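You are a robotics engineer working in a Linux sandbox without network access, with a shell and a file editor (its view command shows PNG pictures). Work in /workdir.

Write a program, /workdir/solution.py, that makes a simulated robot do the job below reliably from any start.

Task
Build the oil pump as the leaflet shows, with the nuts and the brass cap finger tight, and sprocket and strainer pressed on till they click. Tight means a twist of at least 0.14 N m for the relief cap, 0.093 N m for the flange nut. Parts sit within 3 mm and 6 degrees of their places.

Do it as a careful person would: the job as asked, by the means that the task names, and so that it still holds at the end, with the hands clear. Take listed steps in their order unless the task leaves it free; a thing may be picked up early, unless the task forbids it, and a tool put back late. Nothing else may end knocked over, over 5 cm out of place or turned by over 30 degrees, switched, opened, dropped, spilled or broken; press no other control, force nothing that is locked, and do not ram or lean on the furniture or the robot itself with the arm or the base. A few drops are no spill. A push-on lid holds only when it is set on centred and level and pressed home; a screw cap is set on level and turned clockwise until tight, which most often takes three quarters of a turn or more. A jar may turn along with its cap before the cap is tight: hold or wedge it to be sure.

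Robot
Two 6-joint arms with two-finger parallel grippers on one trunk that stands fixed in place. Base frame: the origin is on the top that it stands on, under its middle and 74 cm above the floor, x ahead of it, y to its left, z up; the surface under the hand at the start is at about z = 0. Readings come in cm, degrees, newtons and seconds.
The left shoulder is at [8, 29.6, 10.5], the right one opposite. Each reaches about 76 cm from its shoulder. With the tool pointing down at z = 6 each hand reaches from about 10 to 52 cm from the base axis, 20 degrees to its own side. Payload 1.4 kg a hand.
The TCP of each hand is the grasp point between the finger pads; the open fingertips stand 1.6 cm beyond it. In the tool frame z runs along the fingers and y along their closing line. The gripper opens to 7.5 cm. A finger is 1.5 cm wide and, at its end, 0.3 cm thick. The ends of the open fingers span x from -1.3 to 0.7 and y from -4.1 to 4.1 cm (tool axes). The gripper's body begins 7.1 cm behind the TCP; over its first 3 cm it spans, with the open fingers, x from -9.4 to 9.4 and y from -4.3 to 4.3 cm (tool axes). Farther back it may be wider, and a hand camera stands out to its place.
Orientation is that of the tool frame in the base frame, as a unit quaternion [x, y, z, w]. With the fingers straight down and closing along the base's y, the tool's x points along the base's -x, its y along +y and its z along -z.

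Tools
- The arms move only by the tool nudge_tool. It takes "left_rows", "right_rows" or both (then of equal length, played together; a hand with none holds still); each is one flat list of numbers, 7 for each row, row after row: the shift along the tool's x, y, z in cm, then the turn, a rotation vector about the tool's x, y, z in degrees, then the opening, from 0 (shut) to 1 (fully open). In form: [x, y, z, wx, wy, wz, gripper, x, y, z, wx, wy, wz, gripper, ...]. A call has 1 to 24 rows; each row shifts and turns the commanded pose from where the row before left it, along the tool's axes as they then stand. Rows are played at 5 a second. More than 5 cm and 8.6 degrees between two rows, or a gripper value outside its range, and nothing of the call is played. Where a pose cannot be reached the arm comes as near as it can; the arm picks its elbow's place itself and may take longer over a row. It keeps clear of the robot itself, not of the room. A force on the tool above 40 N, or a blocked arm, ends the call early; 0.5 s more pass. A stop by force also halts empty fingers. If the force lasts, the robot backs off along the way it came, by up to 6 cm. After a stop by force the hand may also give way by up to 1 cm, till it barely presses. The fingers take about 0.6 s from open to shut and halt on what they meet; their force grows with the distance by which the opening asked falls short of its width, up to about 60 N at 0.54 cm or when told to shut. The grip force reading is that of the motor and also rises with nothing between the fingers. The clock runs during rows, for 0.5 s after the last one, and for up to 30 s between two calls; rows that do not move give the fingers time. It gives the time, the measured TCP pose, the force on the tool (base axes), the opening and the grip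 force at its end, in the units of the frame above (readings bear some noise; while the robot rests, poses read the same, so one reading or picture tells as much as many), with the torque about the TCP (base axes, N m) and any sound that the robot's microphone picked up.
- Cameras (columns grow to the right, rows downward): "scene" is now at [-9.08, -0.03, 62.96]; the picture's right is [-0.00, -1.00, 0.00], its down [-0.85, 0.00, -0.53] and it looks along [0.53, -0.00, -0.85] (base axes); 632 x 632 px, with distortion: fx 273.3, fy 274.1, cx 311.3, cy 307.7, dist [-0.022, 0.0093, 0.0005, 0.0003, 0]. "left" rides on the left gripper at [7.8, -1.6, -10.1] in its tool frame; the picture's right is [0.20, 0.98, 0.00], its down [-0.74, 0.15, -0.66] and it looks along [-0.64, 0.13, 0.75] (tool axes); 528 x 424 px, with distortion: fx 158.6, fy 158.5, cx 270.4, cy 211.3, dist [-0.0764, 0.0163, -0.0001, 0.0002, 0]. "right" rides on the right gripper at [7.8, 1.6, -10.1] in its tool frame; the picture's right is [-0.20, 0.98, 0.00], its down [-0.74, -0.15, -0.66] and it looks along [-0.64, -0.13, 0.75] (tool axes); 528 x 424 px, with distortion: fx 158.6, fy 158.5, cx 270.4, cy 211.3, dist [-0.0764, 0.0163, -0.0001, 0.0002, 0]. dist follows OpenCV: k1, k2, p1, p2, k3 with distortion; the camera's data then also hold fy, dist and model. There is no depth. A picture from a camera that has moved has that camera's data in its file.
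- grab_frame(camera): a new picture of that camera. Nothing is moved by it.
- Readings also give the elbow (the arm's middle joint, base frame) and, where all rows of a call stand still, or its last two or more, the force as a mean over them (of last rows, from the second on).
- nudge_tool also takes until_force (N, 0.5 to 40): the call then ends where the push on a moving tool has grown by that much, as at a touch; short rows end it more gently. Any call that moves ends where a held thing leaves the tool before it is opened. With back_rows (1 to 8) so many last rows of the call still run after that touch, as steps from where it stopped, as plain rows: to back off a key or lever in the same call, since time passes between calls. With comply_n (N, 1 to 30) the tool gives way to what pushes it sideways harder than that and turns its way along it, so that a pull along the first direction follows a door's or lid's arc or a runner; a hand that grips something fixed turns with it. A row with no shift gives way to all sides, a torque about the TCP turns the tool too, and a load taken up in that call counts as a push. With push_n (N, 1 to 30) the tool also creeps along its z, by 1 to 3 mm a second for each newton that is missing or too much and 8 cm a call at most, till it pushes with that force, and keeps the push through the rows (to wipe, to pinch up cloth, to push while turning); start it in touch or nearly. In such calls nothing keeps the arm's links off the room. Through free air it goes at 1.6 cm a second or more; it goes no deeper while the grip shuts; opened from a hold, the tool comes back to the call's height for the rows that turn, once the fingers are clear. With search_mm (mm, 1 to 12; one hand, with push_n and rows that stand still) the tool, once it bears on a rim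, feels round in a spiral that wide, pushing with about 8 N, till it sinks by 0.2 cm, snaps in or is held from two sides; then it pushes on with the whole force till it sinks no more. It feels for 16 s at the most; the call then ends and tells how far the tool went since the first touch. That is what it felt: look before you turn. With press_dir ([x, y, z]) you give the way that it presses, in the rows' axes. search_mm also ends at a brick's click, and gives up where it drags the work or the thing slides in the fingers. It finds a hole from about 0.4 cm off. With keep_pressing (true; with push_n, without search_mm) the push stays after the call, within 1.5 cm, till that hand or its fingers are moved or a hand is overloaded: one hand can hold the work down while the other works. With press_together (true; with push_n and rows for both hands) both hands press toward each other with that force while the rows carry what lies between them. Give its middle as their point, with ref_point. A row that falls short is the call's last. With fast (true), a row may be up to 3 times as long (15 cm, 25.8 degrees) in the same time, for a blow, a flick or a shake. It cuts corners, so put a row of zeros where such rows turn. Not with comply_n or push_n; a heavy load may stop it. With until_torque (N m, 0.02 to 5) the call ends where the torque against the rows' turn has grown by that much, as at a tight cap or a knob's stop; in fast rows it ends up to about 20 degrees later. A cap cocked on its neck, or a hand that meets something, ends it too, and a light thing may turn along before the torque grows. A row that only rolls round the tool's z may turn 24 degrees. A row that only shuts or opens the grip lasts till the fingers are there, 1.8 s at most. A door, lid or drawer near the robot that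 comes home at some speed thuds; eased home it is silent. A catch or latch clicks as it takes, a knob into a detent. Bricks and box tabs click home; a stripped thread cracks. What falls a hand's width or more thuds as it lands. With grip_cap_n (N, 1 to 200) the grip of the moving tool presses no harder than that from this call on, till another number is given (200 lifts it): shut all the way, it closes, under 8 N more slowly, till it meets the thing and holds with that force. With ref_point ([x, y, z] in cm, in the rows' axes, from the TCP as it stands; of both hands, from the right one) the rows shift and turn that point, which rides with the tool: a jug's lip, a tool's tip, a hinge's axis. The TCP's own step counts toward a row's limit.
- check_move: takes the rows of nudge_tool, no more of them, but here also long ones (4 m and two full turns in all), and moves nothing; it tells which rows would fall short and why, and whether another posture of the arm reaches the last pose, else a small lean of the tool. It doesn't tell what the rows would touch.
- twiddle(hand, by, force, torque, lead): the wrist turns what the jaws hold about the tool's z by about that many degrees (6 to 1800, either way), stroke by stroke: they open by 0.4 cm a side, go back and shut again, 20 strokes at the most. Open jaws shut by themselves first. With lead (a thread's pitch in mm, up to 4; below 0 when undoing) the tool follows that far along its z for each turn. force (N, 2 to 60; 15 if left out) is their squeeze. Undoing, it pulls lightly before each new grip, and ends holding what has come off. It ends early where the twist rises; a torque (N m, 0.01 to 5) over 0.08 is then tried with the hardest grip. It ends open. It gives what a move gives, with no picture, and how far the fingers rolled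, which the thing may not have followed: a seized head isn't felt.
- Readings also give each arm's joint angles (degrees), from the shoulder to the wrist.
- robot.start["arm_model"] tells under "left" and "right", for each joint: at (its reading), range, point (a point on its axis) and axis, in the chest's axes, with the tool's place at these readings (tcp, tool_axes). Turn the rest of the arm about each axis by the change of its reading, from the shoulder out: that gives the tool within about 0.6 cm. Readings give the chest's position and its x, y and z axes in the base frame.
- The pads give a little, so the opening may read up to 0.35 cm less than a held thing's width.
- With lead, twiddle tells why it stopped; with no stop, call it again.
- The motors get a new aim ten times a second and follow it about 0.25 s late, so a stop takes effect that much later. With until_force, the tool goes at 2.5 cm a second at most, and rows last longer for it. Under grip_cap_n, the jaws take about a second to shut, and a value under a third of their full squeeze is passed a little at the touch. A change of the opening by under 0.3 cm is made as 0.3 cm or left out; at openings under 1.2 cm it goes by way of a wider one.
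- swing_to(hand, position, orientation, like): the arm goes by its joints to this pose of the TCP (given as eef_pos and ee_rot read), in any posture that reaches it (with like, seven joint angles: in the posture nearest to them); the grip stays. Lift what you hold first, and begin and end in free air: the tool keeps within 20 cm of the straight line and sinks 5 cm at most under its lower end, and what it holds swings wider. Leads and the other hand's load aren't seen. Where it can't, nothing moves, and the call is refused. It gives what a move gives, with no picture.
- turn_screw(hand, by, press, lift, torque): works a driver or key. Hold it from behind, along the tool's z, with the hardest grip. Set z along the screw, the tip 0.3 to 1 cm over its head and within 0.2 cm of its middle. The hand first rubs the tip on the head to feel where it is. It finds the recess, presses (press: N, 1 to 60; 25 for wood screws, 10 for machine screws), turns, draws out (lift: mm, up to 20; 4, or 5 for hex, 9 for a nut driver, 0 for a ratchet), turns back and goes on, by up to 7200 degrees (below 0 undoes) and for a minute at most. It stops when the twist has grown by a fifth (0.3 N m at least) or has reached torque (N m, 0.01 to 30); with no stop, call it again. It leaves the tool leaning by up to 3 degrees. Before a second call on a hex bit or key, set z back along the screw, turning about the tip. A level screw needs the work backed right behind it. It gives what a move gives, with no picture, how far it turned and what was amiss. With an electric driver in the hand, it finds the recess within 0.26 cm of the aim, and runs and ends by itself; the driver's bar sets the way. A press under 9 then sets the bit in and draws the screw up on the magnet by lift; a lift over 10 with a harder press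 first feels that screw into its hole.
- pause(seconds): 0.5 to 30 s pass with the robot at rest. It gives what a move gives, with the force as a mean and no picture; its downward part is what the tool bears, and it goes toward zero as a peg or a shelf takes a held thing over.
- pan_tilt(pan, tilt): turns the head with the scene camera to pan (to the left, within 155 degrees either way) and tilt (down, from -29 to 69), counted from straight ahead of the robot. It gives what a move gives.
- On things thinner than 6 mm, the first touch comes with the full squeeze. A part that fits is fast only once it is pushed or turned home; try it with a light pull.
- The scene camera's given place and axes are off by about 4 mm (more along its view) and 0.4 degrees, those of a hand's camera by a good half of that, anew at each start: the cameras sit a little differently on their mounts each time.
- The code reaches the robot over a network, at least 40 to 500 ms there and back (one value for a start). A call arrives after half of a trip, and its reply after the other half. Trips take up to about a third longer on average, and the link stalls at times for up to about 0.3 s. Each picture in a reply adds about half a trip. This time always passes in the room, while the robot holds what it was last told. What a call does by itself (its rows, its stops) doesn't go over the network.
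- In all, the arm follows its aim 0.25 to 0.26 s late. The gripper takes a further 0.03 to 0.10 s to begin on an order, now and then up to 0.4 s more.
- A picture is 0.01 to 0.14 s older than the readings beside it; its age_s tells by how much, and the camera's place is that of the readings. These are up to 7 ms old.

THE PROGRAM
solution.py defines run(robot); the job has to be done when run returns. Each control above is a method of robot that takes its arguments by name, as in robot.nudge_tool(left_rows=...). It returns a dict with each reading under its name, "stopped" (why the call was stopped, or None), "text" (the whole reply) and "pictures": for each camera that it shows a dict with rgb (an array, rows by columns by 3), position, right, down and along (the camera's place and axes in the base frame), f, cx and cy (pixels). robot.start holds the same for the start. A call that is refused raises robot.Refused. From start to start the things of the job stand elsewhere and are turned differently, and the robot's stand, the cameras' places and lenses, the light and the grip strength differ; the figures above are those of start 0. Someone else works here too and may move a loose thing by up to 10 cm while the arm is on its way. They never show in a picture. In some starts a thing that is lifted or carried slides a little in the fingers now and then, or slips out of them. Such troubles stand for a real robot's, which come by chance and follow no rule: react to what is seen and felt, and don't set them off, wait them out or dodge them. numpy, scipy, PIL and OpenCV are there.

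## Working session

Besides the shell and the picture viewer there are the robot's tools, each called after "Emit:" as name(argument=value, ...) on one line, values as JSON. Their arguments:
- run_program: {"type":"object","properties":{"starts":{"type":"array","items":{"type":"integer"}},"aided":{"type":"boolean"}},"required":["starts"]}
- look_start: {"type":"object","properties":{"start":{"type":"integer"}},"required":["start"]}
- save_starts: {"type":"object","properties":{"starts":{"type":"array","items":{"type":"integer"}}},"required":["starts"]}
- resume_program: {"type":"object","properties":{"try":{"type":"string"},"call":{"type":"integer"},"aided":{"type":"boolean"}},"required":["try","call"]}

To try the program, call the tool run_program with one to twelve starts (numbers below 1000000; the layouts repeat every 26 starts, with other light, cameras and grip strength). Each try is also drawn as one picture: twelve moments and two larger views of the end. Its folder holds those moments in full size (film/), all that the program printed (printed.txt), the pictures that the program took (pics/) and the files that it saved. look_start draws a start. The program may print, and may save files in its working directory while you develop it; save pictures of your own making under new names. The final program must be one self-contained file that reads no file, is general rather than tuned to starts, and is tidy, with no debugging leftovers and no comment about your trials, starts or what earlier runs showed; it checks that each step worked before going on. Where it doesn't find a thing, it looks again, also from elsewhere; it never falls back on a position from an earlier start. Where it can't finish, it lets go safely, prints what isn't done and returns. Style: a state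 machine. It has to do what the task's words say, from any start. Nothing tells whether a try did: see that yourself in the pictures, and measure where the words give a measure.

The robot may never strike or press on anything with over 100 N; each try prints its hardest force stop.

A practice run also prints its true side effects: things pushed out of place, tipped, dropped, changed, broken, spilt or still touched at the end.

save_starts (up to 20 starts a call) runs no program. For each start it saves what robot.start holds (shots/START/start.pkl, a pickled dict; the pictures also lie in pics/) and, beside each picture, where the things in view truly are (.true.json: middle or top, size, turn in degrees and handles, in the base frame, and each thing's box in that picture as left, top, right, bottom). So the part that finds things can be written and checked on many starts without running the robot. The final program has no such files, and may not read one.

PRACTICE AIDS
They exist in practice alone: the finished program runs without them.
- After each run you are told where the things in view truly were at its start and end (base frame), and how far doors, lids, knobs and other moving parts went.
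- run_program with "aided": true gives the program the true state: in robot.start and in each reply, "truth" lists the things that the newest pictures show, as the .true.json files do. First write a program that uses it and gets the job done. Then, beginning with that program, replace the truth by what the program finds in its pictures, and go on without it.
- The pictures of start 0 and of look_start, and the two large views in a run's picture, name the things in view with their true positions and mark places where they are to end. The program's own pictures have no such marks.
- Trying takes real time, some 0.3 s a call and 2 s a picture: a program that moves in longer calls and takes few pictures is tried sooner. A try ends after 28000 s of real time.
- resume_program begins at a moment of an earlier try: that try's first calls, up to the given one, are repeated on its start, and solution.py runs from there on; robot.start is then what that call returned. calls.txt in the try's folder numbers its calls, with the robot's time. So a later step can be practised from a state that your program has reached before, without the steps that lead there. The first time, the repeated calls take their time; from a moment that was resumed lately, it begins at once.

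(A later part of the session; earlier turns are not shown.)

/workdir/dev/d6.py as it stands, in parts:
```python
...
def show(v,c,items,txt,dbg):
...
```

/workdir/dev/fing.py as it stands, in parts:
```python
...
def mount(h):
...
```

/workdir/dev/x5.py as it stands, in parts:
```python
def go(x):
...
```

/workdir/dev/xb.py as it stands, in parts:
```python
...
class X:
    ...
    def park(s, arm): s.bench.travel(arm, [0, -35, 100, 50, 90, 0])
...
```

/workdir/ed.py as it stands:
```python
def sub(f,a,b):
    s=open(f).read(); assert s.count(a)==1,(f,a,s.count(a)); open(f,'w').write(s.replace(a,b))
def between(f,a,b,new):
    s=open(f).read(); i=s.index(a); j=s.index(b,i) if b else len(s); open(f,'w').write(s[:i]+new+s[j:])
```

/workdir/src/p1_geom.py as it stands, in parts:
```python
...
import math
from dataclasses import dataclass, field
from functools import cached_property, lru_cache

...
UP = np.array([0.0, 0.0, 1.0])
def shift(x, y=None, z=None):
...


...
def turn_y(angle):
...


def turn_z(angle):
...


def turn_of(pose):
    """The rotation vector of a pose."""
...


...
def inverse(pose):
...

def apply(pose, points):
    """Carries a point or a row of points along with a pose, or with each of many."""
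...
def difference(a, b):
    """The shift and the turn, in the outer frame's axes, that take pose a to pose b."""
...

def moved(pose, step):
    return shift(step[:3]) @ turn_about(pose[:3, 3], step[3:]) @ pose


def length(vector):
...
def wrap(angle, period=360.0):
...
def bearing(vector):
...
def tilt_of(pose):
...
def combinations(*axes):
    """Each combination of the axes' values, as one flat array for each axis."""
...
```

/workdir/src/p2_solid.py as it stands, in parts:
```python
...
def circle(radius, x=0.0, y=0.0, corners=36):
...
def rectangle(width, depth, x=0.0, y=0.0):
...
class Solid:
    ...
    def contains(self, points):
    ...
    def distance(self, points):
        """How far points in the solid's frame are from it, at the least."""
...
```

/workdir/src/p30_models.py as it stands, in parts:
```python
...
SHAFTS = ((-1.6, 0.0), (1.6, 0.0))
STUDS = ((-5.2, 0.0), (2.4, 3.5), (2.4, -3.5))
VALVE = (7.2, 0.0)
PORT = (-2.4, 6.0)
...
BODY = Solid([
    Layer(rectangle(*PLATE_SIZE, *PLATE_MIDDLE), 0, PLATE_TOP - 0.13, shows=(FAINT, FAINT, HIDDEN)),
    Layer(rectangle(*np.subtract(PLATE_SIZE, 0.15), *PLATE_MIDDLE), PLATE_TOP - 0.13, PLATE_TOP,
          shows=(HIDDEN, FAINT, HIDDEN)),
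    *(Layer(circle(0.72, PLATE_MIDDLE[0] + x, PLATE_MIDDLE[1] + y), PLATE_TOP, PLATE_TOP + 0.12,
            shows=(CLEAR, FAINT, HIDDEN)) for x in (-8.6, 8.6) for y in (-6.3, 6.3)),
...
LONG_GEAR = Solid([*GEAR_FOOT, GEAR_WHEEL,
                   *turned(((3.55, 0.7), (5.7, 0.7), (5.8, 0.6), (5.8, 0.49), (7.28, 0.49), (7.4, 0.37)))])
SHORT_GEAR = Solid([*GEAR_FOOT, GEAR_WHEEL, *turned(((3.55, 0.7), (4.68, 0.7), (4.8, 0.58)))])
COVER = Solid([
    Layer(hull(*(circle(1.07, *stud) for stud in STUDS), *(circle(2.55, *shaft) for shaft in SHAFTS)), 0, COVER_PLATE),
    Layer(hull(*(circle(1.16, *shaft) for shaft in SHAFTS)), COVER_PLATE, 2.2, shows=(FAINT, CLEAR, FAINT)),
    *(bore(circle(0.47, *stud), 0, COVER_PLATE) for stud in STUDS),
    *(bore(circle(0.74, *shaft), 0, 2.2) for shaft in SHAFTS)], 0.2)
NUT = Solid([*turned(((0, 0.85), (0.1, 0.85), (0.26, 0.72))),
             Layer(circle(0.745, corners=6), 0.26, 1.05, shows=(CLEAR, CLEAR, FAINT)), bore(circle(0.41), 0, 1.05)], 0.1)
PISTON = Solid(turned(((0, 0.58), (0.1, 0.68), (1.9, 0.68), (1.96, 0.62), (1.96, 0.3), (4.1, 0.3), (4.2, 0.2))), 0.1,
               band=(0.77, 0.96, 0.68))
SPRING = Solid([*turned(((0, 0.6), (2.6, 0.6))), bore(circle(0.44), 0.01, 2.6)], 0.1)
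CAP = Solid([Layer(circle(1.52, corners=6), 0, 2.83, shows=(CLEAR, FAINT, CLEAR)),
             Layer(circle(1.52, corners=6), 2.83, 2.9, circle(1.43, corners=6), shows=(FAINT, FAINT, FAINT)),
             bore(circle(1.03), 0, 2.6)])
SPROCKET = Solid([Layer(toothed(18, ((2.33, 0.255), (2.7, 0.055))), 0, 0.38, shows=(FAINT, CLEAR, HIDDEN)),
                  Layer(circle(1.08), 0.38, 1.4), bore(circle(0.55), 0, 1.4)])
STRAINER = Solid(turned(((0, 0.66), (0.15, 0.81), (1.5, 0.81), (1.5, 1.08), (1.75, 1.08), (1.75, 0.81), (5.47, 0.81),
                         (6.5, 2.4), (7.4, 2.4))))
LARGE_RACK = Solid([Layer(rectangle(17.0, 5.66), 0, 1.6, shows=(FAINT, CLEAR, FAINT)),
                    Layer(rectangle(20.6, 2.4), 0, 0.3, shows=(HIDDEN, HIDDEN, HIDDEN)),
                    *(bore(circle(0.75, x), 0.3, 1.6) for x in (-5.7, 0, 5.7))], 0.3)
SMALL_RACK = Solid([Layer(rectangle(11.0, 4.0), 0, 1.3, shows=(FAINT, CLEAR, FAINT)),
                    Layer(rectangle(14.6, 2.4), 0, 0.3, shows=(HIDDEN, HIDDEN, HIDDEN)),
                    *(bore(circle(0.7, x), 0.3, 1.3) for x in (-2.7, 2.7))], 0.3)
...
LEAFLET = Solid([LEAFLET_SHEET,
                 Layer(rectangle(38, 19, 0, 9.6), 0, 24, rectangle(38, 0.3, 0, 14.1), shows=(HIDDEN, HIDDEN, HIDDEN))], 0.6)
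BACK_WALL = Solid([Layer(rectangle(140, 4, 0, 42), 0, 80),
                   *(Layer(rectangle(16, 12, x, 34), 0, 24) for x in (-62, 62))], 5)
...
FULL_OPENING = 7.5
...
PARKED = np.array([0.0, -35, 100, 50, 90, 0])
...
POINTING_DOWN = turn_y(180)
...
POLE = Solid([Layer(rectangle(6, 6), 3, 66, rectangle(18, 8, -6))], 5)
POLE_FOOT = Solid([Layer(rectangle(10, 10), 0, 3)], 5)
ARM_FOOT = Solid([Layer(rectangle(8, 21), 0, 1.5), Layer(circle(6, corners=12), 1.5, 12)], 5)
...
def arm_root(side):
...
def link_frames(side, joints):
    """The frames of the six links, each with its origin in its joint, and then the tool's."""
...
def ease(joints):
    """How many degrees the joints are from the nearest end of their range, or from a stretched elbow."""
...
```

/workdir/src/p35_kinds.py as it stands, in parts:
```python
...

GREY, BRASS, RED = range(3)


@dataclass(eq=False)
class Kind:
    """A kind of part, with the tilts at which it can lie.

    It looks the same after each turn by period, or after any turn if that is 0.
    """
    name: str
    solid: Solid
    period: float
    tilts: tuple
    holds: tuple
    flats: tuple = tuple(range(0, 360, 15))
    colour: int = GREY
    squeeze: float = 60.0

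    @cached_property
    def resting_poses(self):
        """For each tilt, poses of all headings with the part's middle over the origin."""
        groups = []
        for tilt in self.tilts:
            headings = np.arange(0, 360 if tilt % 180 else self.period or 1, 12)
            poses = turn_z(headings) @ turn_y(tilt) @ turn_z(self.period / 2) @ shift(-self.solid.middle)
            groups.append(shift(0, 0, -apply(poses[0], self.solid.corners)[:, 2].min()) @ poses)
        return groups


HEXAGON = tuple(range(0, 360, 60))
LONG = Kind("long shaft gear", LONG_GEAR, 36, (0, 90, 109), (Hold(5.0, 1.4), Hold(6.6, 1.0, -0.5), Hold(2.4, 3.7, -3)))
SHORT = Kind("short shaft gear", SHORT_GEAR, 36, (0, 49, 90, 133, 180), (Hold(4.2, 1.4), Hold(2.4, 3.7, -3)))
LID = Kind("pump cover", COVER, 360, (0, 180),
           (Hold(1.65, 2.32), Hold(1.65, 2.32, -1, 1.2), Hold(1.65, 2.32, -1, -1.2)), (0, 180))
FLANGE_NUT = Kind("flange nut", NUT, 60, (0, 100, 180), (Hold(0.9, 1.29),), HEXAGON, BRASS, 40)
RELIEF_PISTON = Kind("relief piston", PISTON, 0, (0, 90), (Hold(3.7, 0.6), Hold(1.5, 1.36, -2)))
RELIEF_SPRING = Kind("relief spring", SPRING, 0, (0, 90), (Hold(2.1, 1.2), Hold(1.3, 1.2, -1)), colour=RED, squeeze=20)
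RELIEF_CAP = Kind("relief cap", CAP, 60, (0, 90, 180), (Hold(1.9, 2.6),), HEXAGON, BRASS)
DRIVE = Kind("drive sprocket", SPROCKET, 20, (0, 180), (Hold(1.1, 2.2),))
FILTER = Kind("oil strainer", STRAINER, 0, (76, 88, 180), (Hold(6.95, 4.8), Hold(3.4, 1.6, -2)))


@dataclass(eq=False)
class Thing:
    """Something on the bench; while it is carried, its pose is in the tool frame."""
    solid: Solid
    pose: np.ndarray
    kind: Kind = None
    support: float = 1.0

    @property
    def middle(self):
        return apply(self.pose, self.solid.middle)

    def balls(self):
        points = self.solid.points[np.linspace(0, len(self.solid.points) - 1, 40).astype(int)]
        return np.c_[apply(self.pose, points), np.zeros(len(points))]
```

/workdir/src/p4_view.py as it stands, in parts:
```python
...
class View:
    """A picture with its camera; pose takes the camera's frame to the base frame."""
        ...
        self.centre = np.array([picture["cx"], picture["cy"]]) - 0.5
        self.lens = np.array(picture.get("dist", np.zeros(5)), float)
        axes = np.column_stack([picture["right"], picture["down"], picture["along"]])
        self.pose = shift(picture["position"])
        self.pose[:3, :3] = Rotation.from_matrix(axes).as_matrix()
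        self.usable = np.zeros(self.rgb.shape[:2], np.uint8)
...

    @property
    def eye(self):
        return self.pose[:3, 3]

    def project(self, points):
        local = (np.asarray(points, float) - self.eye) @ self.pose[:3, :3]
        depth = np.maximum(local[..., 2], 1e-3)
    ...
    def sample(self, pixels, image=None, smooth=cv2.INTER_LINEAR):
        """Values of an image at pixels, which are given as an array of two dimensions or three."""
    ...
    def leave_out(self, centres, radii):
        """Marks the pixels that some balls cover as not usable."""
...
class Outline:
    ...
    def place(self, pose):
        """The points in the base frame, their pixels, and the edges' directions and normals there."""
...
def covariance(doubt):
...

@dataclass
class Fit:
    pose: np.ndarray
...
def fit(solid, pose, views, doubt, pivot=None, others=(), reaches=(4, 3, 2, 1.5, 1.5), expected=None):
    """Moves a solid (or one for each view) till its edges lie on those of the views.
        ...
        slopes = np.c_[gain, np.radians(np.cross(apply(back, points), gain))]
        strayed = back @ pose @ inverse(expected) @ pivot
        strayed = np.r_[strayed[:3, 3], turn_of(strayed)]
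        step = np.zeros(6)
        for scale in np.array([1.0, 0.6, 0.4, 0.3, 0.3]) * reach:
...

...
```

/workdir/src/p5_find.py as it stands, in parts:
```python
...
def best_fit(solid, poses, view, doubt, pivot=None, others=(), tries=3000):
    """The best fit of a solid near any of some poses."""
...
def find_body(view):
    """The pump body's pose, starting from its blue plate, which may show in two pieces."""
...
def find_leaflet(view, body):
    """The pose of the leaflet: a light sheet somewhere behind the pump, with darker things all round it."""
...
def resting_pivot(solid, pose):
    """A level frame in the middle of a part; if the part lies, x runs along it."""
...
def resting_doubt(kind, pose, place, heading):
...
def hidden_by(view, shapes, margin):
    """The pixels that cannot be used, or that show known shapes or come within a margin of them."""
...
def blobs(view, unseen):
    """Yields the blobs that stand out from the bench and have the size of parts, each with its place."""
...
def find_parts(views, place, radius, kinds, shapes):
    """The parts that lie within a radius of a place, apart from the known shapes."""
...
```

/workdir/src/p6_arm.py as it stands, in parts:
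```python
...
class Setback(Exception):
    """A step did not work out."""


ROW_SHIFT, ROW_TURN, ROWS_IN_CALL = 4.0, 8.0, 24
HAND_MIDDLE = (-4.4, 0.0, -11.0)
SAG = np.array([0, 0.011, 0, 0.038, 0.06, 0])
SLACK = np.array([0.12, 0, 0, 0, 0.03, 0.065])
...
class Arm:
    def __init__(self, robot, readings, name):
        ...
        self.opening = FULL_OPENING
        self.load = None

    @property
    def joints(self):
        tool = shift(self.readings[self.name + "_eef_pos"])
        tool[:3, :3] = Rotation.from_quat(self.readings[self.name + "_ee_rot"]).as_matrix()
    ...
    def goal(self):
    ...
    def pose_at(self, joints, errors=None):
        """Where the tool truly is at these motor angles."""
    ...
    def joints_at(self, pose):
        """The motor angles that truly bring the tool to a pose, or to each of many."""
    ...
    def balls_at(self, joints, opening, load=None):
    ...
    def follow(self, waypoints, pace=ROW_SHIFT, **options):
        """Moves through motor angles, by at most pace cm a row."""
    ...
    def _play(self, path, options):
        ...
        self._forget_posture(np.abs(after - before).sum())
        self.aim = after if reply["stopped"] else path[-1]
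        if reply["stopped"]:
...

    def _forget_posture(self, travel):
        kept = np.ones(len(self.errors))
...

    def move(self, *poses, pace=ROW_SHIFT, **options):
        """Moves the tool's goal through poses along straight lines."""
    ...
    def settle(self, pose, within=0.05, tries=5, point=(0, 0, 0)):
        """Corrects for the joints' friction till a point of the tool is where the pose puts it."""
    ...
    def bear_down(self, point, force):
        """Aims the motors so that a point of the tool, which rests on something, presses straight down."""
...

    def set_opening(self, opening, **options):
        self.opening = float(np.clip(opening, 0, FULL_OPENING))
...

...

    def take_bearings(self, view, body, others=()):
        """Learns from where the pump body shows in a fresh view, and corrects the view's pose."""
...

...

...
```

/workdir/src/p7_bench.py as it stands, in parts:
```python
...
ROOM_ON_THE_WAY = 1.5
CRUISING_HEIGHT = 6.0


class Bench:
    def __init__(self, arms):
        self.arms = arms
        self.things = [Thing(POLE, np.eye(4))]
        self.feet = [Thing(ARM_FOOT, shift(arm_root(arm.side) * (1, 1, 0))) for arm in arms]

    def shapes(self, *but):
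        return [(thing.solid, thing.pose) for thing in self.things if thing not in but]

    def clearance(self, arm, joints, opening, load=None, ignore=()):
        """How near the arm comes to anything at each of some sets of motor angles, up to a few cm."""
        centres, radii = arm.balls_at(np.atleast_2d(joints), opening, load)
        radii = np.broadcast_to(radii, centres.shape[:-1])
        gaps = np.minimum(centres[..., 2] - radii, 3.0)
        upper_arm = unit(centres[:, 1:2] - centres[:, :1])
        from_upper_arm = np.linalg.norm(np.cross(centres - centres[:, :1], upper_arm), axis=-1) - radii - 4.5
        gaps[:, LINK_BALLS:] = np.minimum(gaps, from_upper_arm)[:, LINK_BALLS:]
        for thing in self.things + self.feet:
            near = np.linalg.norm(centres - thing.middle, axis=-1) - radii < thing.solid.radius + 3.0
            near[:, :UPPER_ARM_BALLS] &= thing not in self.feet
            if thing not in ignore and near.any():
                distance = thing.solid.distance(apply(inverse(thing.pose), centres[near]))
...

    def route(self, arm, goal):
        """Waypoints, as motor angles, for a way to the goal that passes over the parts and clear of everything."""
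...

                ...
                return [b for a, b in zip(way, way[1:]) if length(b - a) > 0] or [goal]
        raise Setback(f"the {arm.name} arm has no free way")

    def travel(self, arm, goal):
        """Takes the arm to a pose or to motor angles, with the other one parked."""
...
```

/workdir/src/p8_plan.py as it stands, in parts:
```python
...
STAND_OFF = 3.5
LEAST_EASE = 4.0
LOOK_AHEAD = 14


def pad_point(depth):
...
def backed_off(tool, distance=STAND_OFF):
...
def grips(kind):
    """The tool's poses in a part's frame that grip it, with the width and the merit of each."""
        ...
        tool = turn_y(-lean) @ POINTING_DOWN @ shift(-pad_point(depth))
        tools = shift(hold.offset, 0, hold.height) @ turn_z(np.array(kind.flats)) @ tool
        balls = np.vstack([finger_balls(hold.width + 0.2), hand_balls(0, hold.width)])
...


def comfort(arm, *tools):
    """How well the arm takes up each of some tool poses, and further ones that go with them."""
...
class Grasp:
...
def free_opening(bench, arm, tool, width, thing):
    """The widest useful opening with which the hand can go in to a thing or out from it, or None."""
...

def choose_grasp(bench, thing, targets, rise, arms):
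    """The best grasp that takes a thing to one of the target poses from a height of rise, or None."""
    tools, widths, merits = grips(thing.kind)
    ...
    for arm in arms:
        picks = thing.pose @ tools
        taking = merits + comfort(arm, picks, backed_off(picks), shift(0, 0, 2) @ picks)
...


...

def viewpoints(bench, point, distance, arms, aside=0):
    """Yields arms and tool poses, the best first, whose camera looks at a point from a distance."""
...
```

```bash
cd /workdir && python3 - <<'E'
from ed import *
s=open('src/p30_models.py').read().replace('rectangle(38, 19, 0, 9.6), 0, 24, rectangle(38, 0.3','rectangle(41.6, 19, 0, 9.6), 0, 24, rectangle(30, 0.3');open('src/p30_models.py','w').write(s)
f='src/p6_arm.py'
sub(f,'''    """A step did not work out."""
''','''    """A step did not work out."""


class Tightened(Setback):
    """A turning hand was stopped by the twist that it met."""
''')
sub(f,'''        self.load = None

''','''        self.load = None
        self.heard_click = False
        self.knows_aim = True

''')
between(f,'''        self.aim = after if reply["stopped"]''','    def _forget_posture','''        self.heard_click |= any(sound in str(reply.get("heard")) for sound in ("snap", "click"))
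        fell_short = "out of reach" in reply["text"]
        self.knows_aim &= not fell_short
        self.aim = after if reply["stopped"] or fell_short else path[-1]
        if "torque grew" in str(reply["stopped"]):
            raise Tightened
        if reply["stopped"] or fell_short:
            raise Setback(f"the {self.name} arm: {reply['stopped'] or 'a move fell short'}")

    def renew_aim(self):
        """Gives the motors a known aim again after a move that fell short."""
        tool = link_frames(self.side, self.aim)[6]
        self.knows_aim = True
        self.readings.update(self.robot.swing_to(
            hand=self.name, position=tool[:3, 3].tolist(), orientation=Rotation.from_matrix(tool[:3, :3]).as_quat().tolist(),
            like=list(self.readings[self.name + "_joint angles"])))

''')
sub(f,'''    def set_opening(''','''    def relax(self):
        self.follow([self.joints])

    def set_opening(''')
sub(f,'''    @property
    def is_parked(self):''','''    @property
    def load_pose(self):
        return self.pose @ self.load.pose

    @property
    def is_parked(self):''')
between(f,'    def take_bearings',None,'''    def _slopes(self, frame):
        """How a thing would seem to stray, along and about a frame's axes, with each of the errors."""
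        joints, tool = self.joints + self.slack, self.pose
        return np.column_stack([straying(frame, tool @ inverse(self.pose_at(joints, self.errors + 0.01 * nudge)) @ frame)
                                for nudge in np.eye(len(self.errors))]) / 0.01

    def doubt_about(self, frame):
        """The covariance with which a thing in a frame may seem to stray, for all that the arm knows."""
        slopes = self._slopes(frame)
        return slopes @ self.doubt @ slopes.T

    def take_bearings(self, view, body, others=()):
        """Learns from where the pump body shows in a fresh view, and corrects the view's pose."""
        tool, slopes = self.pose, self._slopes(body)
        doubt = slopes @ self.doubt @ slopes.T
        found = fit(BODY, body, [view], doubt, body, others)
        if found.support < 0.62 or np.trace(doubt[:3, :3]) > 0.1:
            found = max(found, best_fit(BODY, [body], view, doubt, body, others), key=lambda one: one.support)
        if found.support < 0.5 or found.count < 80:
            return False
        gain = self.doubt @ slopes.T @ np.linalg.inv(doubt)
        self.errors = self.errors + gain @ straying(body, found.pose)
        self.doubt = self.doubt - gain @ (doubt - found.doubt) @ gain.T
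        self.errors += gain @ (straying(body, found.pose) - straying(body, tool @ inverse(self.pose) @ body))
        view.pose = self.pose @ self.mount
        return True
''')
sub('src/p1_geom.py','''def moved(''','''def straying(a, b):
    """The shift and the turn, in the axes of pose a, that take it to pose b."""
    return difference(np.eye(4), inverse(a) @ b)


def moved(''')
sub('src/p4_view.py','''        strayed = back @ pose @ inverse(expected) @ pivot
        strayed = np.r_[strayed[:3, 3], turn_of(strayed)]
''','''        strayed = straying(pivot, pose @ inverse(expected) @ pivot)
''')
sub('src/p1_geom.py','from functools','from enum import Enum, auto\nfrom functools')

f='src/p35_kinds.py'
between(f,'@dataclass\nclass Hold','GREY, BRASS','''ALL_ROUND = tuple(range(0, 360, 15))
FLATS, CORNERS = ALL_ROUND[::4], ALL_ROUND[2::4]


@dataclass
class Hold:
    """A place to grip a part: its height and width there, how well it serves, and from which sides."""
    height: float
    width: float
    merit: float = 0.0
    sides: tuple = ALL_ROUND
    offset: float = 0.0


''')
sub(f,"    flats: tuple = tuple(range(0, 360, 15))\n","")
between(f,'HEXAGON =','@dataclass(eq=False)\nclass Thing','''LONG = Kind("long shaft gear", LONG_GEAR, 36, (0, 90, 109), (Hold(5.0, 1.4), Hold(6.6, 1.0, -0.5), Hold(2.4, 3.7, -3)))
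SHORT = Kind("short shaft gear", SHORT_GEAR, 36, (0, 49, 90, 133), (Hold(4.2, 1.4), Hold(2.9, 3.7, -3)))
LID = Kind("pump cover", COVER, 360, (0, 180), tuple(Hold(1.65, 2.35, -abs(x), (0, 180), x) for x in (0, 1.2, -1.2)))
FLANGE_NUT = Kind("flange nut", NUT, 60, (0, 100, 180), (Hold(0.9, 1.29, 0, FLATS), Hold(0.9, 1.49, -4, CORNERS)), BRASS, 40)
RELIEF_PISTON = Kind("relief piston", PISTON, 0, (0, 90), (Hold(3.7, 0.6), Hold(1.5, 1.36, -2)))
RELIEF_SPRING = Kind("relief spring", SPRING, 0, (0, 90), (Hold(2.1, 1.2), Hold(1.3, 1.2, -1)), RED, 20)
RELIEF_CAP = Kind("relief cap", CAP, 60, (0, 90, 180), (Hold(1.9, 2.63, 0, FLATS), Hold(1.9, 3.04, -4, CORNERS)), BRASS)
DRIVE = Kind("drive sprocket", SPROCKET, 20, (0, 180), (Hold(1.1, 2.16),))
FILTER = Kind("oil strainer", STRAINER, 0, (76, 88, 180), (Hold(6.95, 4.8), Hold(3.4, 1.6, -2)))
KINDS = (LONG, SHORT, LID, FLANGE_NUT, RELIEF_PISTON, RELIEF_SPRING, RELIEF_CAP, DRIVE, FILTER)


@dataclass(eq=False)
class Step:
    """A step of the leaflet.

    With its foot above clear the part touches nothing, below mouth it is guided, and at rest it
    needs a click or turning to get home. force is the most that it is pushed with (N). A thread
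    has a pitch (cm) and is turned till its twist has grown by torque (N m).
    """
    kind: Kind
    place: tuple
    clear: float
    mouth: float
    rest: float
    home: float
    force: float = 8.0
    clicks: bool = False
    pitch: float = 0.0
    torque: float = 0.0


STEPS = (Step(LONG, SHAFTS[0], 4.8, 3.4, 1.2, 1.2, 14),
         Step(SHORT, SHAFTS[1], 4.8, 3.4, 1.2, 1.2, 14),
         Step(LID, (0, 0), 8.6, 7.0, 4.8, 4.8, 14),
         *(Step(FLANGE_NUT, stud, 6.95, 6.95, 6.35, 5.6, pitch=0.125, torque=0.2) for stud in STUDS),
         Step(RELIEF_PISTON, VALVE, 5.57, 5.57, 2.6, 2.6, 26),
         Step(RELIEF_SPRING, VALVE, 6.8, 6.8, 4.6, 4.6, 5),
         Step(RELIEF_CAP, VALVE, 7.3, 5.7, 5.5, 4.83, pitch=0.15, torque=0.3),
         Step(DRIVE, SHAFTS[0], 8.6, 8.6, 7.2, 7.1, 34, clicks=True),
         Step(FILTER, PORT, 4.8, 4.8, 3.45, 3.3, 34, clicks=True))


''')
sub('src/p8_plan.py','kind.flats','hold.sides')
sub(f,'''    def balls(self):''','''    @property
    def shape(self):
        return self.solid, self.pose

    def balls(self):''')

f='src/p7_bench.py'
between(f,'class Bench','    def clearance','''class Bench:
    def __init__(self, arms):
        self.arms = arms
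        self.body = None
        self.feet = [Thing(ARM_FOOT, shift(arm_root(arm.side) * (1, 1, 0))) for arm in arms]
        self.fixed = [Thing(POLE_FOOT, np.eye(4))]
        self.bounds = [Thing(POLE, np.eye(4))]
        self.loose = []

    def shapes(self, *but):
        return [thing.shape for thing in self.fixed + self.loose if thing not in but]

    def in_workplace(self, points):
        return np.all(np.abs(apply(inverse(self.body.pose), points)[..., :2]) < WORKPLACE, -1)

    def room_at(self, points, *but):
        """How far some points are from the nearest thing."""
        return np.min([thing.solid.distance(apply(inverse(thing.pose), points))
                       for thing in self.fixed + self.loose + self.feet if thing not in but], 0)

''')
sub(f,'CRUISING_HEIGHT = 6.0\n','CRUISING_HEIGHT = 6.0\nWORKPLACE = np.array([56.0, 35.0])\n')
sub(f,'in self.things + self.feet:','in self.fixed + self.loose + self.feet + self.bounds:')
between(f,'    def travel',None,'''    def park(self, *but):
        for arm in self.arms:
            if arm not in but and not arm.is_parked:
                arm.follow(self.route(arm, PARKED))

    def travel(self, arm, goal):
        """Takes the arm to a pose, with the other one parked."""
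        self.park(arm)
        joints = arm.joints_at(goal)
        if not ease(joints) > -1:
            raise Setback(f"the {arm.name} arm does not reach its goal")
        arm.follow(self.route(arm, joints), 2.5 if arm.load else ROW_SHIFT)
        if not arm.knows_aim:
            arm.renew_aim()
''')

f='src/p8_plan.py'
between(f,'def viewpoints',None,'''def choose_relay(bench, thing, seats, rise, arms):
    """A grasp that lays a thing elsewhere on the bench, if possible so that a hand can take it to a seat from there."""
    tilt = float(tilt_of(thing.pose))
    spin = turn_y(-tilt) @ turn_z(-bearing(thing.pose[:3, 2])) @ shift(-thing.middle) @ thing.pose
    spots = np.column_stack(combinations(np.arange(14, 55, 8.0), np.arange(-40, 57, 8.0), [1.0]))
    spots = spots[bench.in_workplace(spots) & (bench.room_at(spots, thing) > thing.solid.radius + 3)]
    fallback = None
    for spot in sorted(spots, key=lambda spot: length(spot - HANDOVER))[:8]:
        for rest in (rest for rest in thing.kind.tilts if rest < tilt + 10):
            poses = turn_z(np.arange(0, 360, 15)) @ turn_y(rest) @ spin
            poses = shift(*spot[:2], -apply(poses[0], thing.solid.corners)[:, 2].min()) @ poses
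            for _ in range(6 if rest else 2):
                grasp = choose_grasp(bench, thing, poses, 1.0, arms)
                if grasp is None:
                    break
                if choose_grasp(bench, thing, seats, rise, bench.arms, grasp.target):
                    return grasp
                fallback = fallback or grasp
                poses = poses[np.linalg.norm(turn_of(poses @ inverse(grasp.target)), axis=1) > 20]
    return fallback


def choose_turning(bench, thing, seat):
    """A grasp for turning a part about its seat, and the headings between which the hand can turn it."""
    tools, widths, merits = grips(thing.kind)
    headings = np.arange(0, 720, 5)
    options = []
    for arm, k in itertools.product(bench.arms, np.flatnonzero((tools[:, 1, 1] > 0.99) & (tools[:, 2, 2] < -0.7))):
        places = seat @ turn_z(headings) @ tools[k]
        opening = widths[k] * 1.16 + 0.8
        free = np.isfinite(comfort(arm, places, shift(0, 0, 2) @ places))
        free[free] = bench.clearance(arm, arm.joints_at(places[free]), opening, ignore=[thing]) > 0.2
        for run, in ndimage.find_objects(ndimage.label(free)[0]):
            least, most = headings[run][[0, -1]]
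            merit = merits[k] + min(most - least, 195) / 30 - (180 - tilt_of(tools[k])) / 10 - arm.is_parked / 2
            if most - least >= 70:
                options.append((Grasp(arm, tools[k], widths[k], opening, seat, merit), least, most))
    if not options:
        raise Setback(f"no hand has room to turn the {thing.kind.name}")
    return max(options, key=lambda option: option[0].merit)


def viewpoints(bench, point, arms, used=()):
    """Yields arms and tool poses, the best first, whose camera sees a point from other sides than the used eyes."""
    distances, turns, pitches = combinations((20, 23, 30, 40), np.arange(-75, 76, 15), np.arange(-15, 56, 5))
    probes = np.r_[np.c_[circle(2.0, *point[:2], corners=4), np.full(4, point[2])], [point + 3 * UP]]
    screens = [thing for thing in bench.fixed + bench.loose + bench.feet if 4 < length(thing.middle - point) < 35]
    options = []
    for arm in arms:
        headings = bearing(point - arm_root(arm.side)) + turns
        cameras = shift(point) @ turn_z(headings) @ turn_y(-pitches - LOOK_AHEAD) @ shift(0, 0, distances)
        tools = cameras @ turn_y(LOOK_AHEAD) @ POINTING_DOWN @ shift(-arm.mount[:3, 3])
        merits = comfort(arm, tools) - np.abs(turns) / 30 - np.abs(pitches - 18) / 10 - distances / 3 - arm.is_parked
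        for eye in used:
            merits -= np.maximum(45 - np.abs(wrap(headings - bearing(point - eye))), 0) / 8
        some = np.flatnonzero(np.isfinite(merits) & (tools[:, 2, 3] > LOOKING_HEIGHT))
        some = some[bench.clearance(arm, arm.joints_at(tools[some]), FULL_OPENING) > ROOM_ON_THE_WAY]
        for k in some[np.argsort(-merits[some])[:60]]:
            sight = probes + np.linspace(0.02, 0.7, 24)[:, None, None] * (cameras[k, :3, 3] - probes)
            hidden = sum(thing.solid.contains(apply(inverse(thing.pose), sight)).any(0) for thing in screens)
            options.append((merits[k] - 6 * np.mean(hidden > 0), arm, tools[k]))
    for _, arm, tool in sorted(options, key=lambda option: -option[0]):
        yield arm, tool
''')
sub(f,'LOOK_AHEAD = 14\n','LOOK_AHEAD, LOOKING_HEIGHT = 14, 9.5\nHANDOVER = np.array([30.0, 0.0, 0.0])\n')
sub(f,'''def choose_grasp(bench, thing, targets, rise, arms):
    """The best grasp that takes a thing to one of the target poses from a height of rise, or None."""''','''def choose_grasp(bench, thing, targets, rise, arms, start=None):
    """The best grasp that takes a thing, or would from a start, to a target from a height of rise; or None."""''')
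sub(f,"picks = thing.pose @ tools","picks = (thing.pose if start is None else start) @ tools")
E
cat > src/p90_lookout.py <<'E'
# ---------------------------------------------------------------------------
# Looking: from the head for leads, then from a hand to tell what lies there
# ---------------------------------------------------------------------------

HEAD_TILT = 54
INSPECTED_RADIUS = 5.0
RACKS = ((LARGE_RACK, shift(-26.06, 4.06, 0)), (SMALL_RACK, shift(26.0, 4.3, 0)))


class Lookout:
    def __init__(self, robot, bench):
        self.robot, self.bench = robot, bench
        self.leads, self.visited = [], []

    def overview(self, pan):
        self.robot.pan_tilt(pan=pan, tilt=HEAD_TILT)
        view = View(self.robot.grab_frame(camera="scene")["pictures"]["scene"])
        for arm in self.bench.arms:
            view.leave_out(*arm.balls_at(arm.joints, FULL_OPENING))
        return view

    def find_fixtures(self):
        """Finds the pump body, the racks that flank it and the leaflet, with the arms swung aside if need be."""
        bench = self.bench
        for swing, pan in itertools.product((0, -35, 30), (20, -20, 55)):
            for arm in bench.arms:
                arm.follow([PARKED + (swing, 0, 0, 0, 0, 0)])
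            body = find_body(self.overview(pan))
            view = self.overview(pan if body is None else bearing(body[:3, 3]))
            body = find_body(view)
            leaflet = None if body is None else find_leaflet(view, body)
            if leaflet is not None:
                bench.body = Thing(BODY, body)
                bench.fixed += [bench.body, Thing(LEAFLET, leaflet), *(Thing(rack, body @ pose) for rack, pose in RACKS)]
                bench.bounds.append(Thing(BACK_WALL, body))
                return
        raise Setback("the pump body and the leaflet are not to be seen")

    def look(self, arm, bearings_within=28.0):
        """A view from a hand, which takes its bearings from the pump body if that is near."""
        view, body = arm.look(), self.bench.body
        if length(view.eye - body.middle) < bearings_within:
            carried = [(arm.load.solid, arm.load_pose)] if arm.load else []
            arm.take_bearings(view, body.pose, self.bench.shapes(body) + carried)
        return view

    def face(self, point, arms, used=()):
        """Brings a hand's camera before a point; gives its arm, or None if no arm gets there."""
        for arm, tool in itertools.islice(viewpoints(self.bench, point, arms, used), 0, 12, 4):
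            arm.opening = FULL_OPENING
            try:
                self.bench.travel(arm, tool)
                return arm
            except NoWay:
                continue
        return None

    def walk_round_body(self, arm):
        """Lets an arm take its bearings from three sides."""
        eyes = []
        while len(eyes) < 3 and self.face(self.bench.body.middle, [arm], eyes):
            eyes.append(self.look(arm, np.inf).eye)

    def fixtures(self):
        return [thing.shape for thing in self.bench.fixed + self.bench.feet]

    def note_leads(self, view, reach):
        """Notes the places of blobs that no known thing explains; gives the mask of what is hidden."""
        unseen = hidden_by(view, self.fixtures(), 0.6) | hidden_by(view, [thing.shape for thing in self.bench.loose], 1.2)
        self.leads += [place for _, place in blobs(view, unseen)
                       if self.bench.in_workplace(place) and length(place - view.eye) < reach]
        return unseen

    def inspect(self, place, arms):
        """Finds out anew, from two sides, what lies at a place. Gives the arm that looked, and the parts."""
        bench, parts = self.bench, []
        self.visited.append(place)
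        arm = self.face(place, arms)
        if arm is None:
            return None, parts
        views = [self.look(arm)]
        self.refit_racks(views[0], place)
        if any(length((spot - place)[:2]) < INSPECTED_RADIUS
               for _, spot in blobs(views[0], hidden_by(views[0], self.fixtures(), 0.35))):
            if self.face(place, [arm], [views[0].eye]):
                views.append(self.look(arm))
            parts = find_parts(views, place, INSPECTED_RADIUS, KINDS, self.fixtures())
        bench.loose = parts + [thing for thing in bench.loose
                               if length((thing.middle - place)[:2]) > INSPECTED_RADIUS - 2
                               and all(length(thing.middle - part.middle) > 2.2 for part in parts)]
        self.note_leads(views[0], 35)
        return arm, parts

    def refit_racks(self, view, place):
        for thing in self.bench.fixed:
            if thing.solid in (LARGE_RACK, SMALL_RACK) and length(thing.middle - place) < thing.solid.radius + 8:
                found = best_fit(thing.solid, [thing.pose], view, (0.5, 0.5, 0.02, 0.02, 0.02, 0.7),
                                 others=self.bench.shapes(thing), tries=1000)
                if found.support > 0.5 and found.count > 60:
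                    thing.pose = found.pose

    def missing(self, kinds):
        """Those of the kinds, some of which may be listed more than once, that are not known to lie about."""
        return Counter(kinds) - Counter(thing.kind for thing in self.bench.loose)

    def search(self, kinds):
        """Follows up all leads, and then looks over the whole workplace, till parts of these kinds are known."""
        bench = self.bench
        bench.park()
        self.leads, self.visited = [], []
        view = self.overview(bearing(bench.body.middle))
        unseen = self.note_leads(view, np.inf)
        sweep = apply(bench.body.pose, np.column_stack(combinations(np.arange(-48, 49, 16), (-26, -12, 2, 16), [1.2])))
        hidden = view.sample(view.project(sweep), cv2.blur(unseen.astype(np.float32), (41, 41)))
        sweep = list(sweep[np.argsort(-hidden)])
        sweep[10:10] = [thing.middle for thing in sorted(bench.loose, key=lambda thing: thing.support)]
        while self.missing(kinds) and sweep:
            self.leads = [lead for lead in self.leads
                          if all(length((lead - place)[:2]) > 2.5 for place in self.visited)
                          and all(length((lead - thing.middle)[:2]) > max(2.0, thing.solid.radius * 0.7)
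                                  for thing in bench.loose)]
            last = self.visited[-1] if self.visited else bench.body.middle
            self.inspect(min(self.leads, key=lambda lead: length(lead - last)) if self.leads else sweep.pop(0), bench.arms)
E
cat > src/p91_hands.py <<'E'
# ---------------------------------------------------------------------------
# Handling: taking, setting down, setting in, pressing and screwing
# ---------------------------------------------------------------------------

HOVER = 0.3
GUIDED_DEPTH, HEIGHT_TOLERANCE = 0.25, 0.22
FEELING_FORCE = 12.0
RUNNING_SQUEEZE, RUNNING_TORQUE, FULL_SQUEEZE = 25, 0.15, 60
# Shifts (cm) and turns with which a part that does not go in is tried again.
PECKS = ((0, 0, 0), (0, 0, 1), (0.15, 0, -1), (-0.08, 0.13, 2), (-0.08, -0.13, 0.5),
         (0.15, 0.26, 0), (-0.3, 0, 0), (0.15, -0.26, 0))


class Fitter:
    def __init__(self, bench, lookout):
        self.bench, self.lookout = bench, lookout

    def take(self, thing, grasp):
        """Goes in to a part with two looks on the way, grips it and lifts it."""
        arm, kind, others = grasp.arm, thing.kind, self.bench.shapes(thing)
        arm.opening = grasp.opening
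        self.bench.travel(arm, backed_off(thing.pose @ grasp.tool))
        far, pivot = arm.look(), resting_pivot(*thing.shape)
        doubt = resting_doubt(kind, thing.pose, 0.3, 3) + np.diag(np.diag(arm.doubt_about(pivot)) * (0, 0, 1, 1, 1, 0))
        found = best_fit(thing.solid, [thing.pose], far, doubt, pivot, others)
        if found.support < CHANCE_SUPPORT + 0.03:
            raise Setback(f"the {kind.name} is no longer where it was seen")
        arm.move(backed_off(found.pose @ grasp.tool, 1.2), pace=1.5)
        thing.pose = fit(thing.solid, found.pose, [far, arm.look()], doubt + covariance((0, 0, 0.12, 0, 0, 0)),
                         pivot, others, (3, 2, 1.5, 1.5)).pose
        arm.move(thing.pose @ grasp.tool, pace=1)
        arm.settle(thing.pose @ grasp.tool, 0.07, 3)
        arm.set_opening(0, grip_cap_n=kind.squeeze)
        if not -0.32 < arm.width - grasp.width < 0.15:
            raise Setback(f"the grip on the {kind.name} reads {arm.width} cm instead of {grasp.width} cm")
        pads = pad_point(0.25)
        slip = apply(inverse(arm.pose) @ thing.pose @ grasp.tool, pads) - pads
        thing.pose = shift(slip * (1, 0, 1)) @ inverse(grasp.tool)
        self.bench.loose.remove(thing)
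        arm.load = thing
        arm.move(shift(0, 0, 2) @ arm.goal, pace=1)

    def look_at_load(self, arm, view):
        """Finds how the part sits in the fingers, where it may have slid."""
        if arm.width < 0.25:
            raise Setback(f"the {arm.load.kind.name} has slipped out")
        tool = view.pose @ inverse(arm.mount)
        solid, pose, pads = arm.load.solid, tool @ arm.load.pose, tool @ shift(pad_point(0.25))
        spin, others = 1.0 if arm.load.kind.period else 0.3, self.bench.shapes()
        kept = fit(solid, pose, [view], (0.1, 0.03, 0.07, 0.3, 1, spin), pads, others, (3, 2, 1.5, 1.5))
        slid = best_fit(solid, [pose], view, (0.25, 0.03, 0.25, 0.5, 5, 2 * spin), pads, others, 1500)
        found = slid if slid.support > max(kept.support + 0.08, 0.45) else kept
        arm.load.pose = inverse(tool) @ found.pose

    def bring(self, arm, pose):
        """Brings the part in the hand to a pose nearby."""
        tool = pose @ inverse(arm.load.pose)
        arm.move(tool, pace=1.5)
        arm.settle(tool, point=arm.load.pose[:3, 3])

    def lower(self, arm, pose, lag=0.9):
        """Lets the part in the hand down, straight through a pose, till the hand trails its goal by lag."""
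        for _ in range(14):
            trailing = arm.pose[2, 3] - arm.goal[2, 3]
            if trailing > lag:
                return
            miss = pose[:3, 3] - arm.load_pose[:3, 3]
            in_the_air = trailing < lag / 2 and miss[2] < 0.1
            arm.move(shift(*miss[:2] * in_the_air / 2, -lag / 2) @ arm.goal)
        raise Setback(f"the {arm.load.kind.name} met nothing on its way down")

    def push(self, arm, limit):
        """Bears down on the part, harder whenever it does not give, up to a limit or till it clicks."""
        force = 5.0
        for _ in range(25):
            before = arm.pose[2, 3]
            arm.bear_down(arm.load.pose[:3, 3], force)
            force += 3 * (before - arm.pose[2, 3] < 0.2)
            if force > limit or arm.heard_click:
                break
        arm.bear_down(arm.load.pose[:3, 3], 2)

    def seen_height(self, arm):
        """How high the part's foot is, going by a picture of it and the pump body, since the arm bends under load."""
        view, body = arm.look(), self.bench.body
        found = fit(BODY, body.pose, [view], (0.15, 0.15, 0.15, 0.6, 0.6, 0.6), shift(arm.pose[:3, 3]),
                    self.bench.shapes(body) + [(arm.load.solid, arm.load_pose)], (5, 4, 3, 2, 1.5, 1.5))
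        if found.support > 0.45 and found.count > 40:
            view.pose = body.pose @ inverse(found.pose) @ view.pose
        self.look_at_load(arm, view)
        return (view.pose @ inverse(arm.mount) @ arm.load.pose)[2, 3]

    def let_go(self, arm, thing, width):
        """Opens the hand as far as there is room and draws it back."""
        opening = free_opening(self.bench, arm, arm.pose, width, thing) or width + 0.6
        arm.load = None
        arm.set_opening(min(opening, width + 1.2))
        self.draw_back(arm)

    def draw_back(self, arm, rise=STAND_OFF):
        """Takes the hand away along its fingers, or else upward, as far as the arm allows."""
        for share in (1, 0.6, 0.3):
            for pose in (backed_off(arm.goal, rise * share), shift(0, 0, rise * share) @ arm.goal)[bool(arm.load):]:
                if ease(arm.joints_at(pose)) > 0:
                    return arm.move(pose, pace=1)

    def set_down(self, arm, pose):
        """Lays the part in the hand on the bench."""
        thing = arm.load
        self.bench.travel(arm, shift(0, 0, 1.0) @ pose @ inverse(thing.pose))
        self.look_at_load(arm, arm.look())
        self.bring(arm, shift(0, 0, HOVER) @ pose)
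        self.lower(arm, pose, 0.6)
        arm.relax()
        thing.pose = pose
        self.bench.loose.append(thing)
        self.let_go(arm, thing, arm.width)

    def set_in(self, arm, step, seat):
        """Sets the part in the hand onto its seat and gives the height at which it rests."""
        def above(height):
            return shift(0, 0, height - step.home) @ seat

        self.bench.travel(arm, above(step.clear + 0.8) @ inverse(arm.load.pose))
        self.look_at_load(arm, self.lookout.look(arm))
        arm.heard_click = False
        if step.clear > step.mouth:
            self.bring(arm, above(step.clear + HOVER))
        for tries, (x, y, spin) in enumerate(PECKS):
            mouth = shift(x, y, 0) @ above(step.mouth) @ turn_z(spin * (8 if step.kind is SHORT else 0.5))
            self.bring(arm, shift(0, 0, HOVER) @ mouth)
            self.look_at_load(arm, self.lookout.look(arm))
            arm.settle(shift(0, 0, HOVER) @ mouth @ inverse(arm.load.pose), point=arm.load.pose[:3, 3])
            self.lower(arm, mouth)
            height = self.seen_height(arm)
            for guided in (False, True):
                if height > step.rest + HEIGHT_TOLERANCE / 2 and (height < step.mouth - GUIDED_DEPTH) == guided:
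                    self.push(arm, step.force if guided else min(step.force, FEELING_FORCE + 2 * tries))
                    height = self.seen_height(arm)
            if height < step.rest + HEIGHT_TOLERANCE:
                return height
        raise Setback(f"the {step.kind.name} does not go in")

    def see_seated(self, arm, thing):
        """The fit of a part on its seat, seen from where the hand is, or None if it does not show."""
        doubt = (0.05, 0.05, 0.25, 0.5, 0.5, min(thing.kind.period / 5, 3 if thing.kind is LID else 15) + 0.01)
        view = self.lookout.look(arm)
        found = best_fit(thing.solid, [thing.pose], view, doubt, others=self.bench.shapes(thing), tries=1500)
        return found if found.support > 0.45 and found.count > 25 else None

    def screw(self, step, thing, seat):
        """Runs a part down its thread, stroke by stroke, and tightens it."""
        grasp, least, most = choose_turning(self.bench, thing, seat)
        arm, sweep = grasp.arm, min((most - least - 10) // 60 * 60, 180)
        first, last = (least + most + sweep) / 2, (least + most - sweep) / 2

        def tool(heading, rise):
            return shift(0, 0, rise) @ seat @ turn_z(heading) @ grasp.tool

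        def swing(start, end, rise, pace, **options):
            arm.move(*tool(np.linspace(start, end, int(abs(end - start) / pace) + 2)[1:], rise), **options)

        def seen_rise():
            thing.pose = (self.see_seated(arm, thing) or thing).pose
            return max(thing.pose[2, 3] - step.home, 0.0)

        def on_flats():
            return first + 5 - (first + 5 - bearing((inverse(seat) @ thing.pose)[:3, 0])) % 60

        arm.opening = grasp.opening
        self.bench.travel(arm, tool(on_flats(), 2.0 + thing.solid.most[2] - thing.kind.holds[0].height))
        rise, start, slowly = seen_rise(), on_flats(), False
        arm.move(tool(start, 2.0))
        for stroke in range(int(12 * 360 / sweep)):
            arm.move(tool(start, rise), pace=1)
            arm.settle(tool(start, rise), 0.12, 2)
            arm.set_opening(0, grip_cap_n=FULL_SQUEEZE if slowly else RUNNING_SQUEEZE)
            if not 0.85 * grasp.width < arm.width < 1.35 * grasp.width:
                raise Setback(f"the {step.kind.name} is not on its thread")
            try:
                if slowly:
                    swing(start, last, rise - 0.1, 4, until_torque=step.torque)
                else:
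                    swing(start, last, rise - 0.3, 22, fast=True, until_torque=RUNNING_TORQUE)
                slowly |= rise < step.pitch / 4
            except Tightened:
                if slowly:
                    thing.pose = shift(0, 0, rise) @ seat @ turn_z(straying(tool(0, 0), arm.pose)[5])
                    return self.let_go(arm, thing, grasp.opening - 0.6)
                slowly = True
            end = last + wrap(difference(tool(last, 0), arm.pose)[5] - 90) + 90
            thing.pose = shift(0, 0, rise - step.pitch * (start - end) / 360) @ seat @ turn_z(end)
            arm.opening = grasp.opening
            arm.move(tool(end, rise), tool(end, rise))
            swing(end, on_flats(), rise, 22, fast=True)
            rise, start = seen_rise() if slowly or stroke % 2 else thing.pose[2, 3] - step.home, on_flats()
        raise Setback(f"the {step.kind.name} does not get tight")
E
python3 - <<'E'
from ed import *
sub('src/p1_geom.py','from dataclasses','from collections import Counter\nfrom dataclasses')
sub('src/p7_bench.py','raise Setback(f"the {arm.name} arm has no free way")','raise NoWay(f"the {arm.name} arm has no free way")')
sub('src/p6_arm.py','class Tightened','''class NoWay(Setback):
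    """An arm cannot get to where it should go."""


class Tightened''')
E
```

```text
(no output)
```

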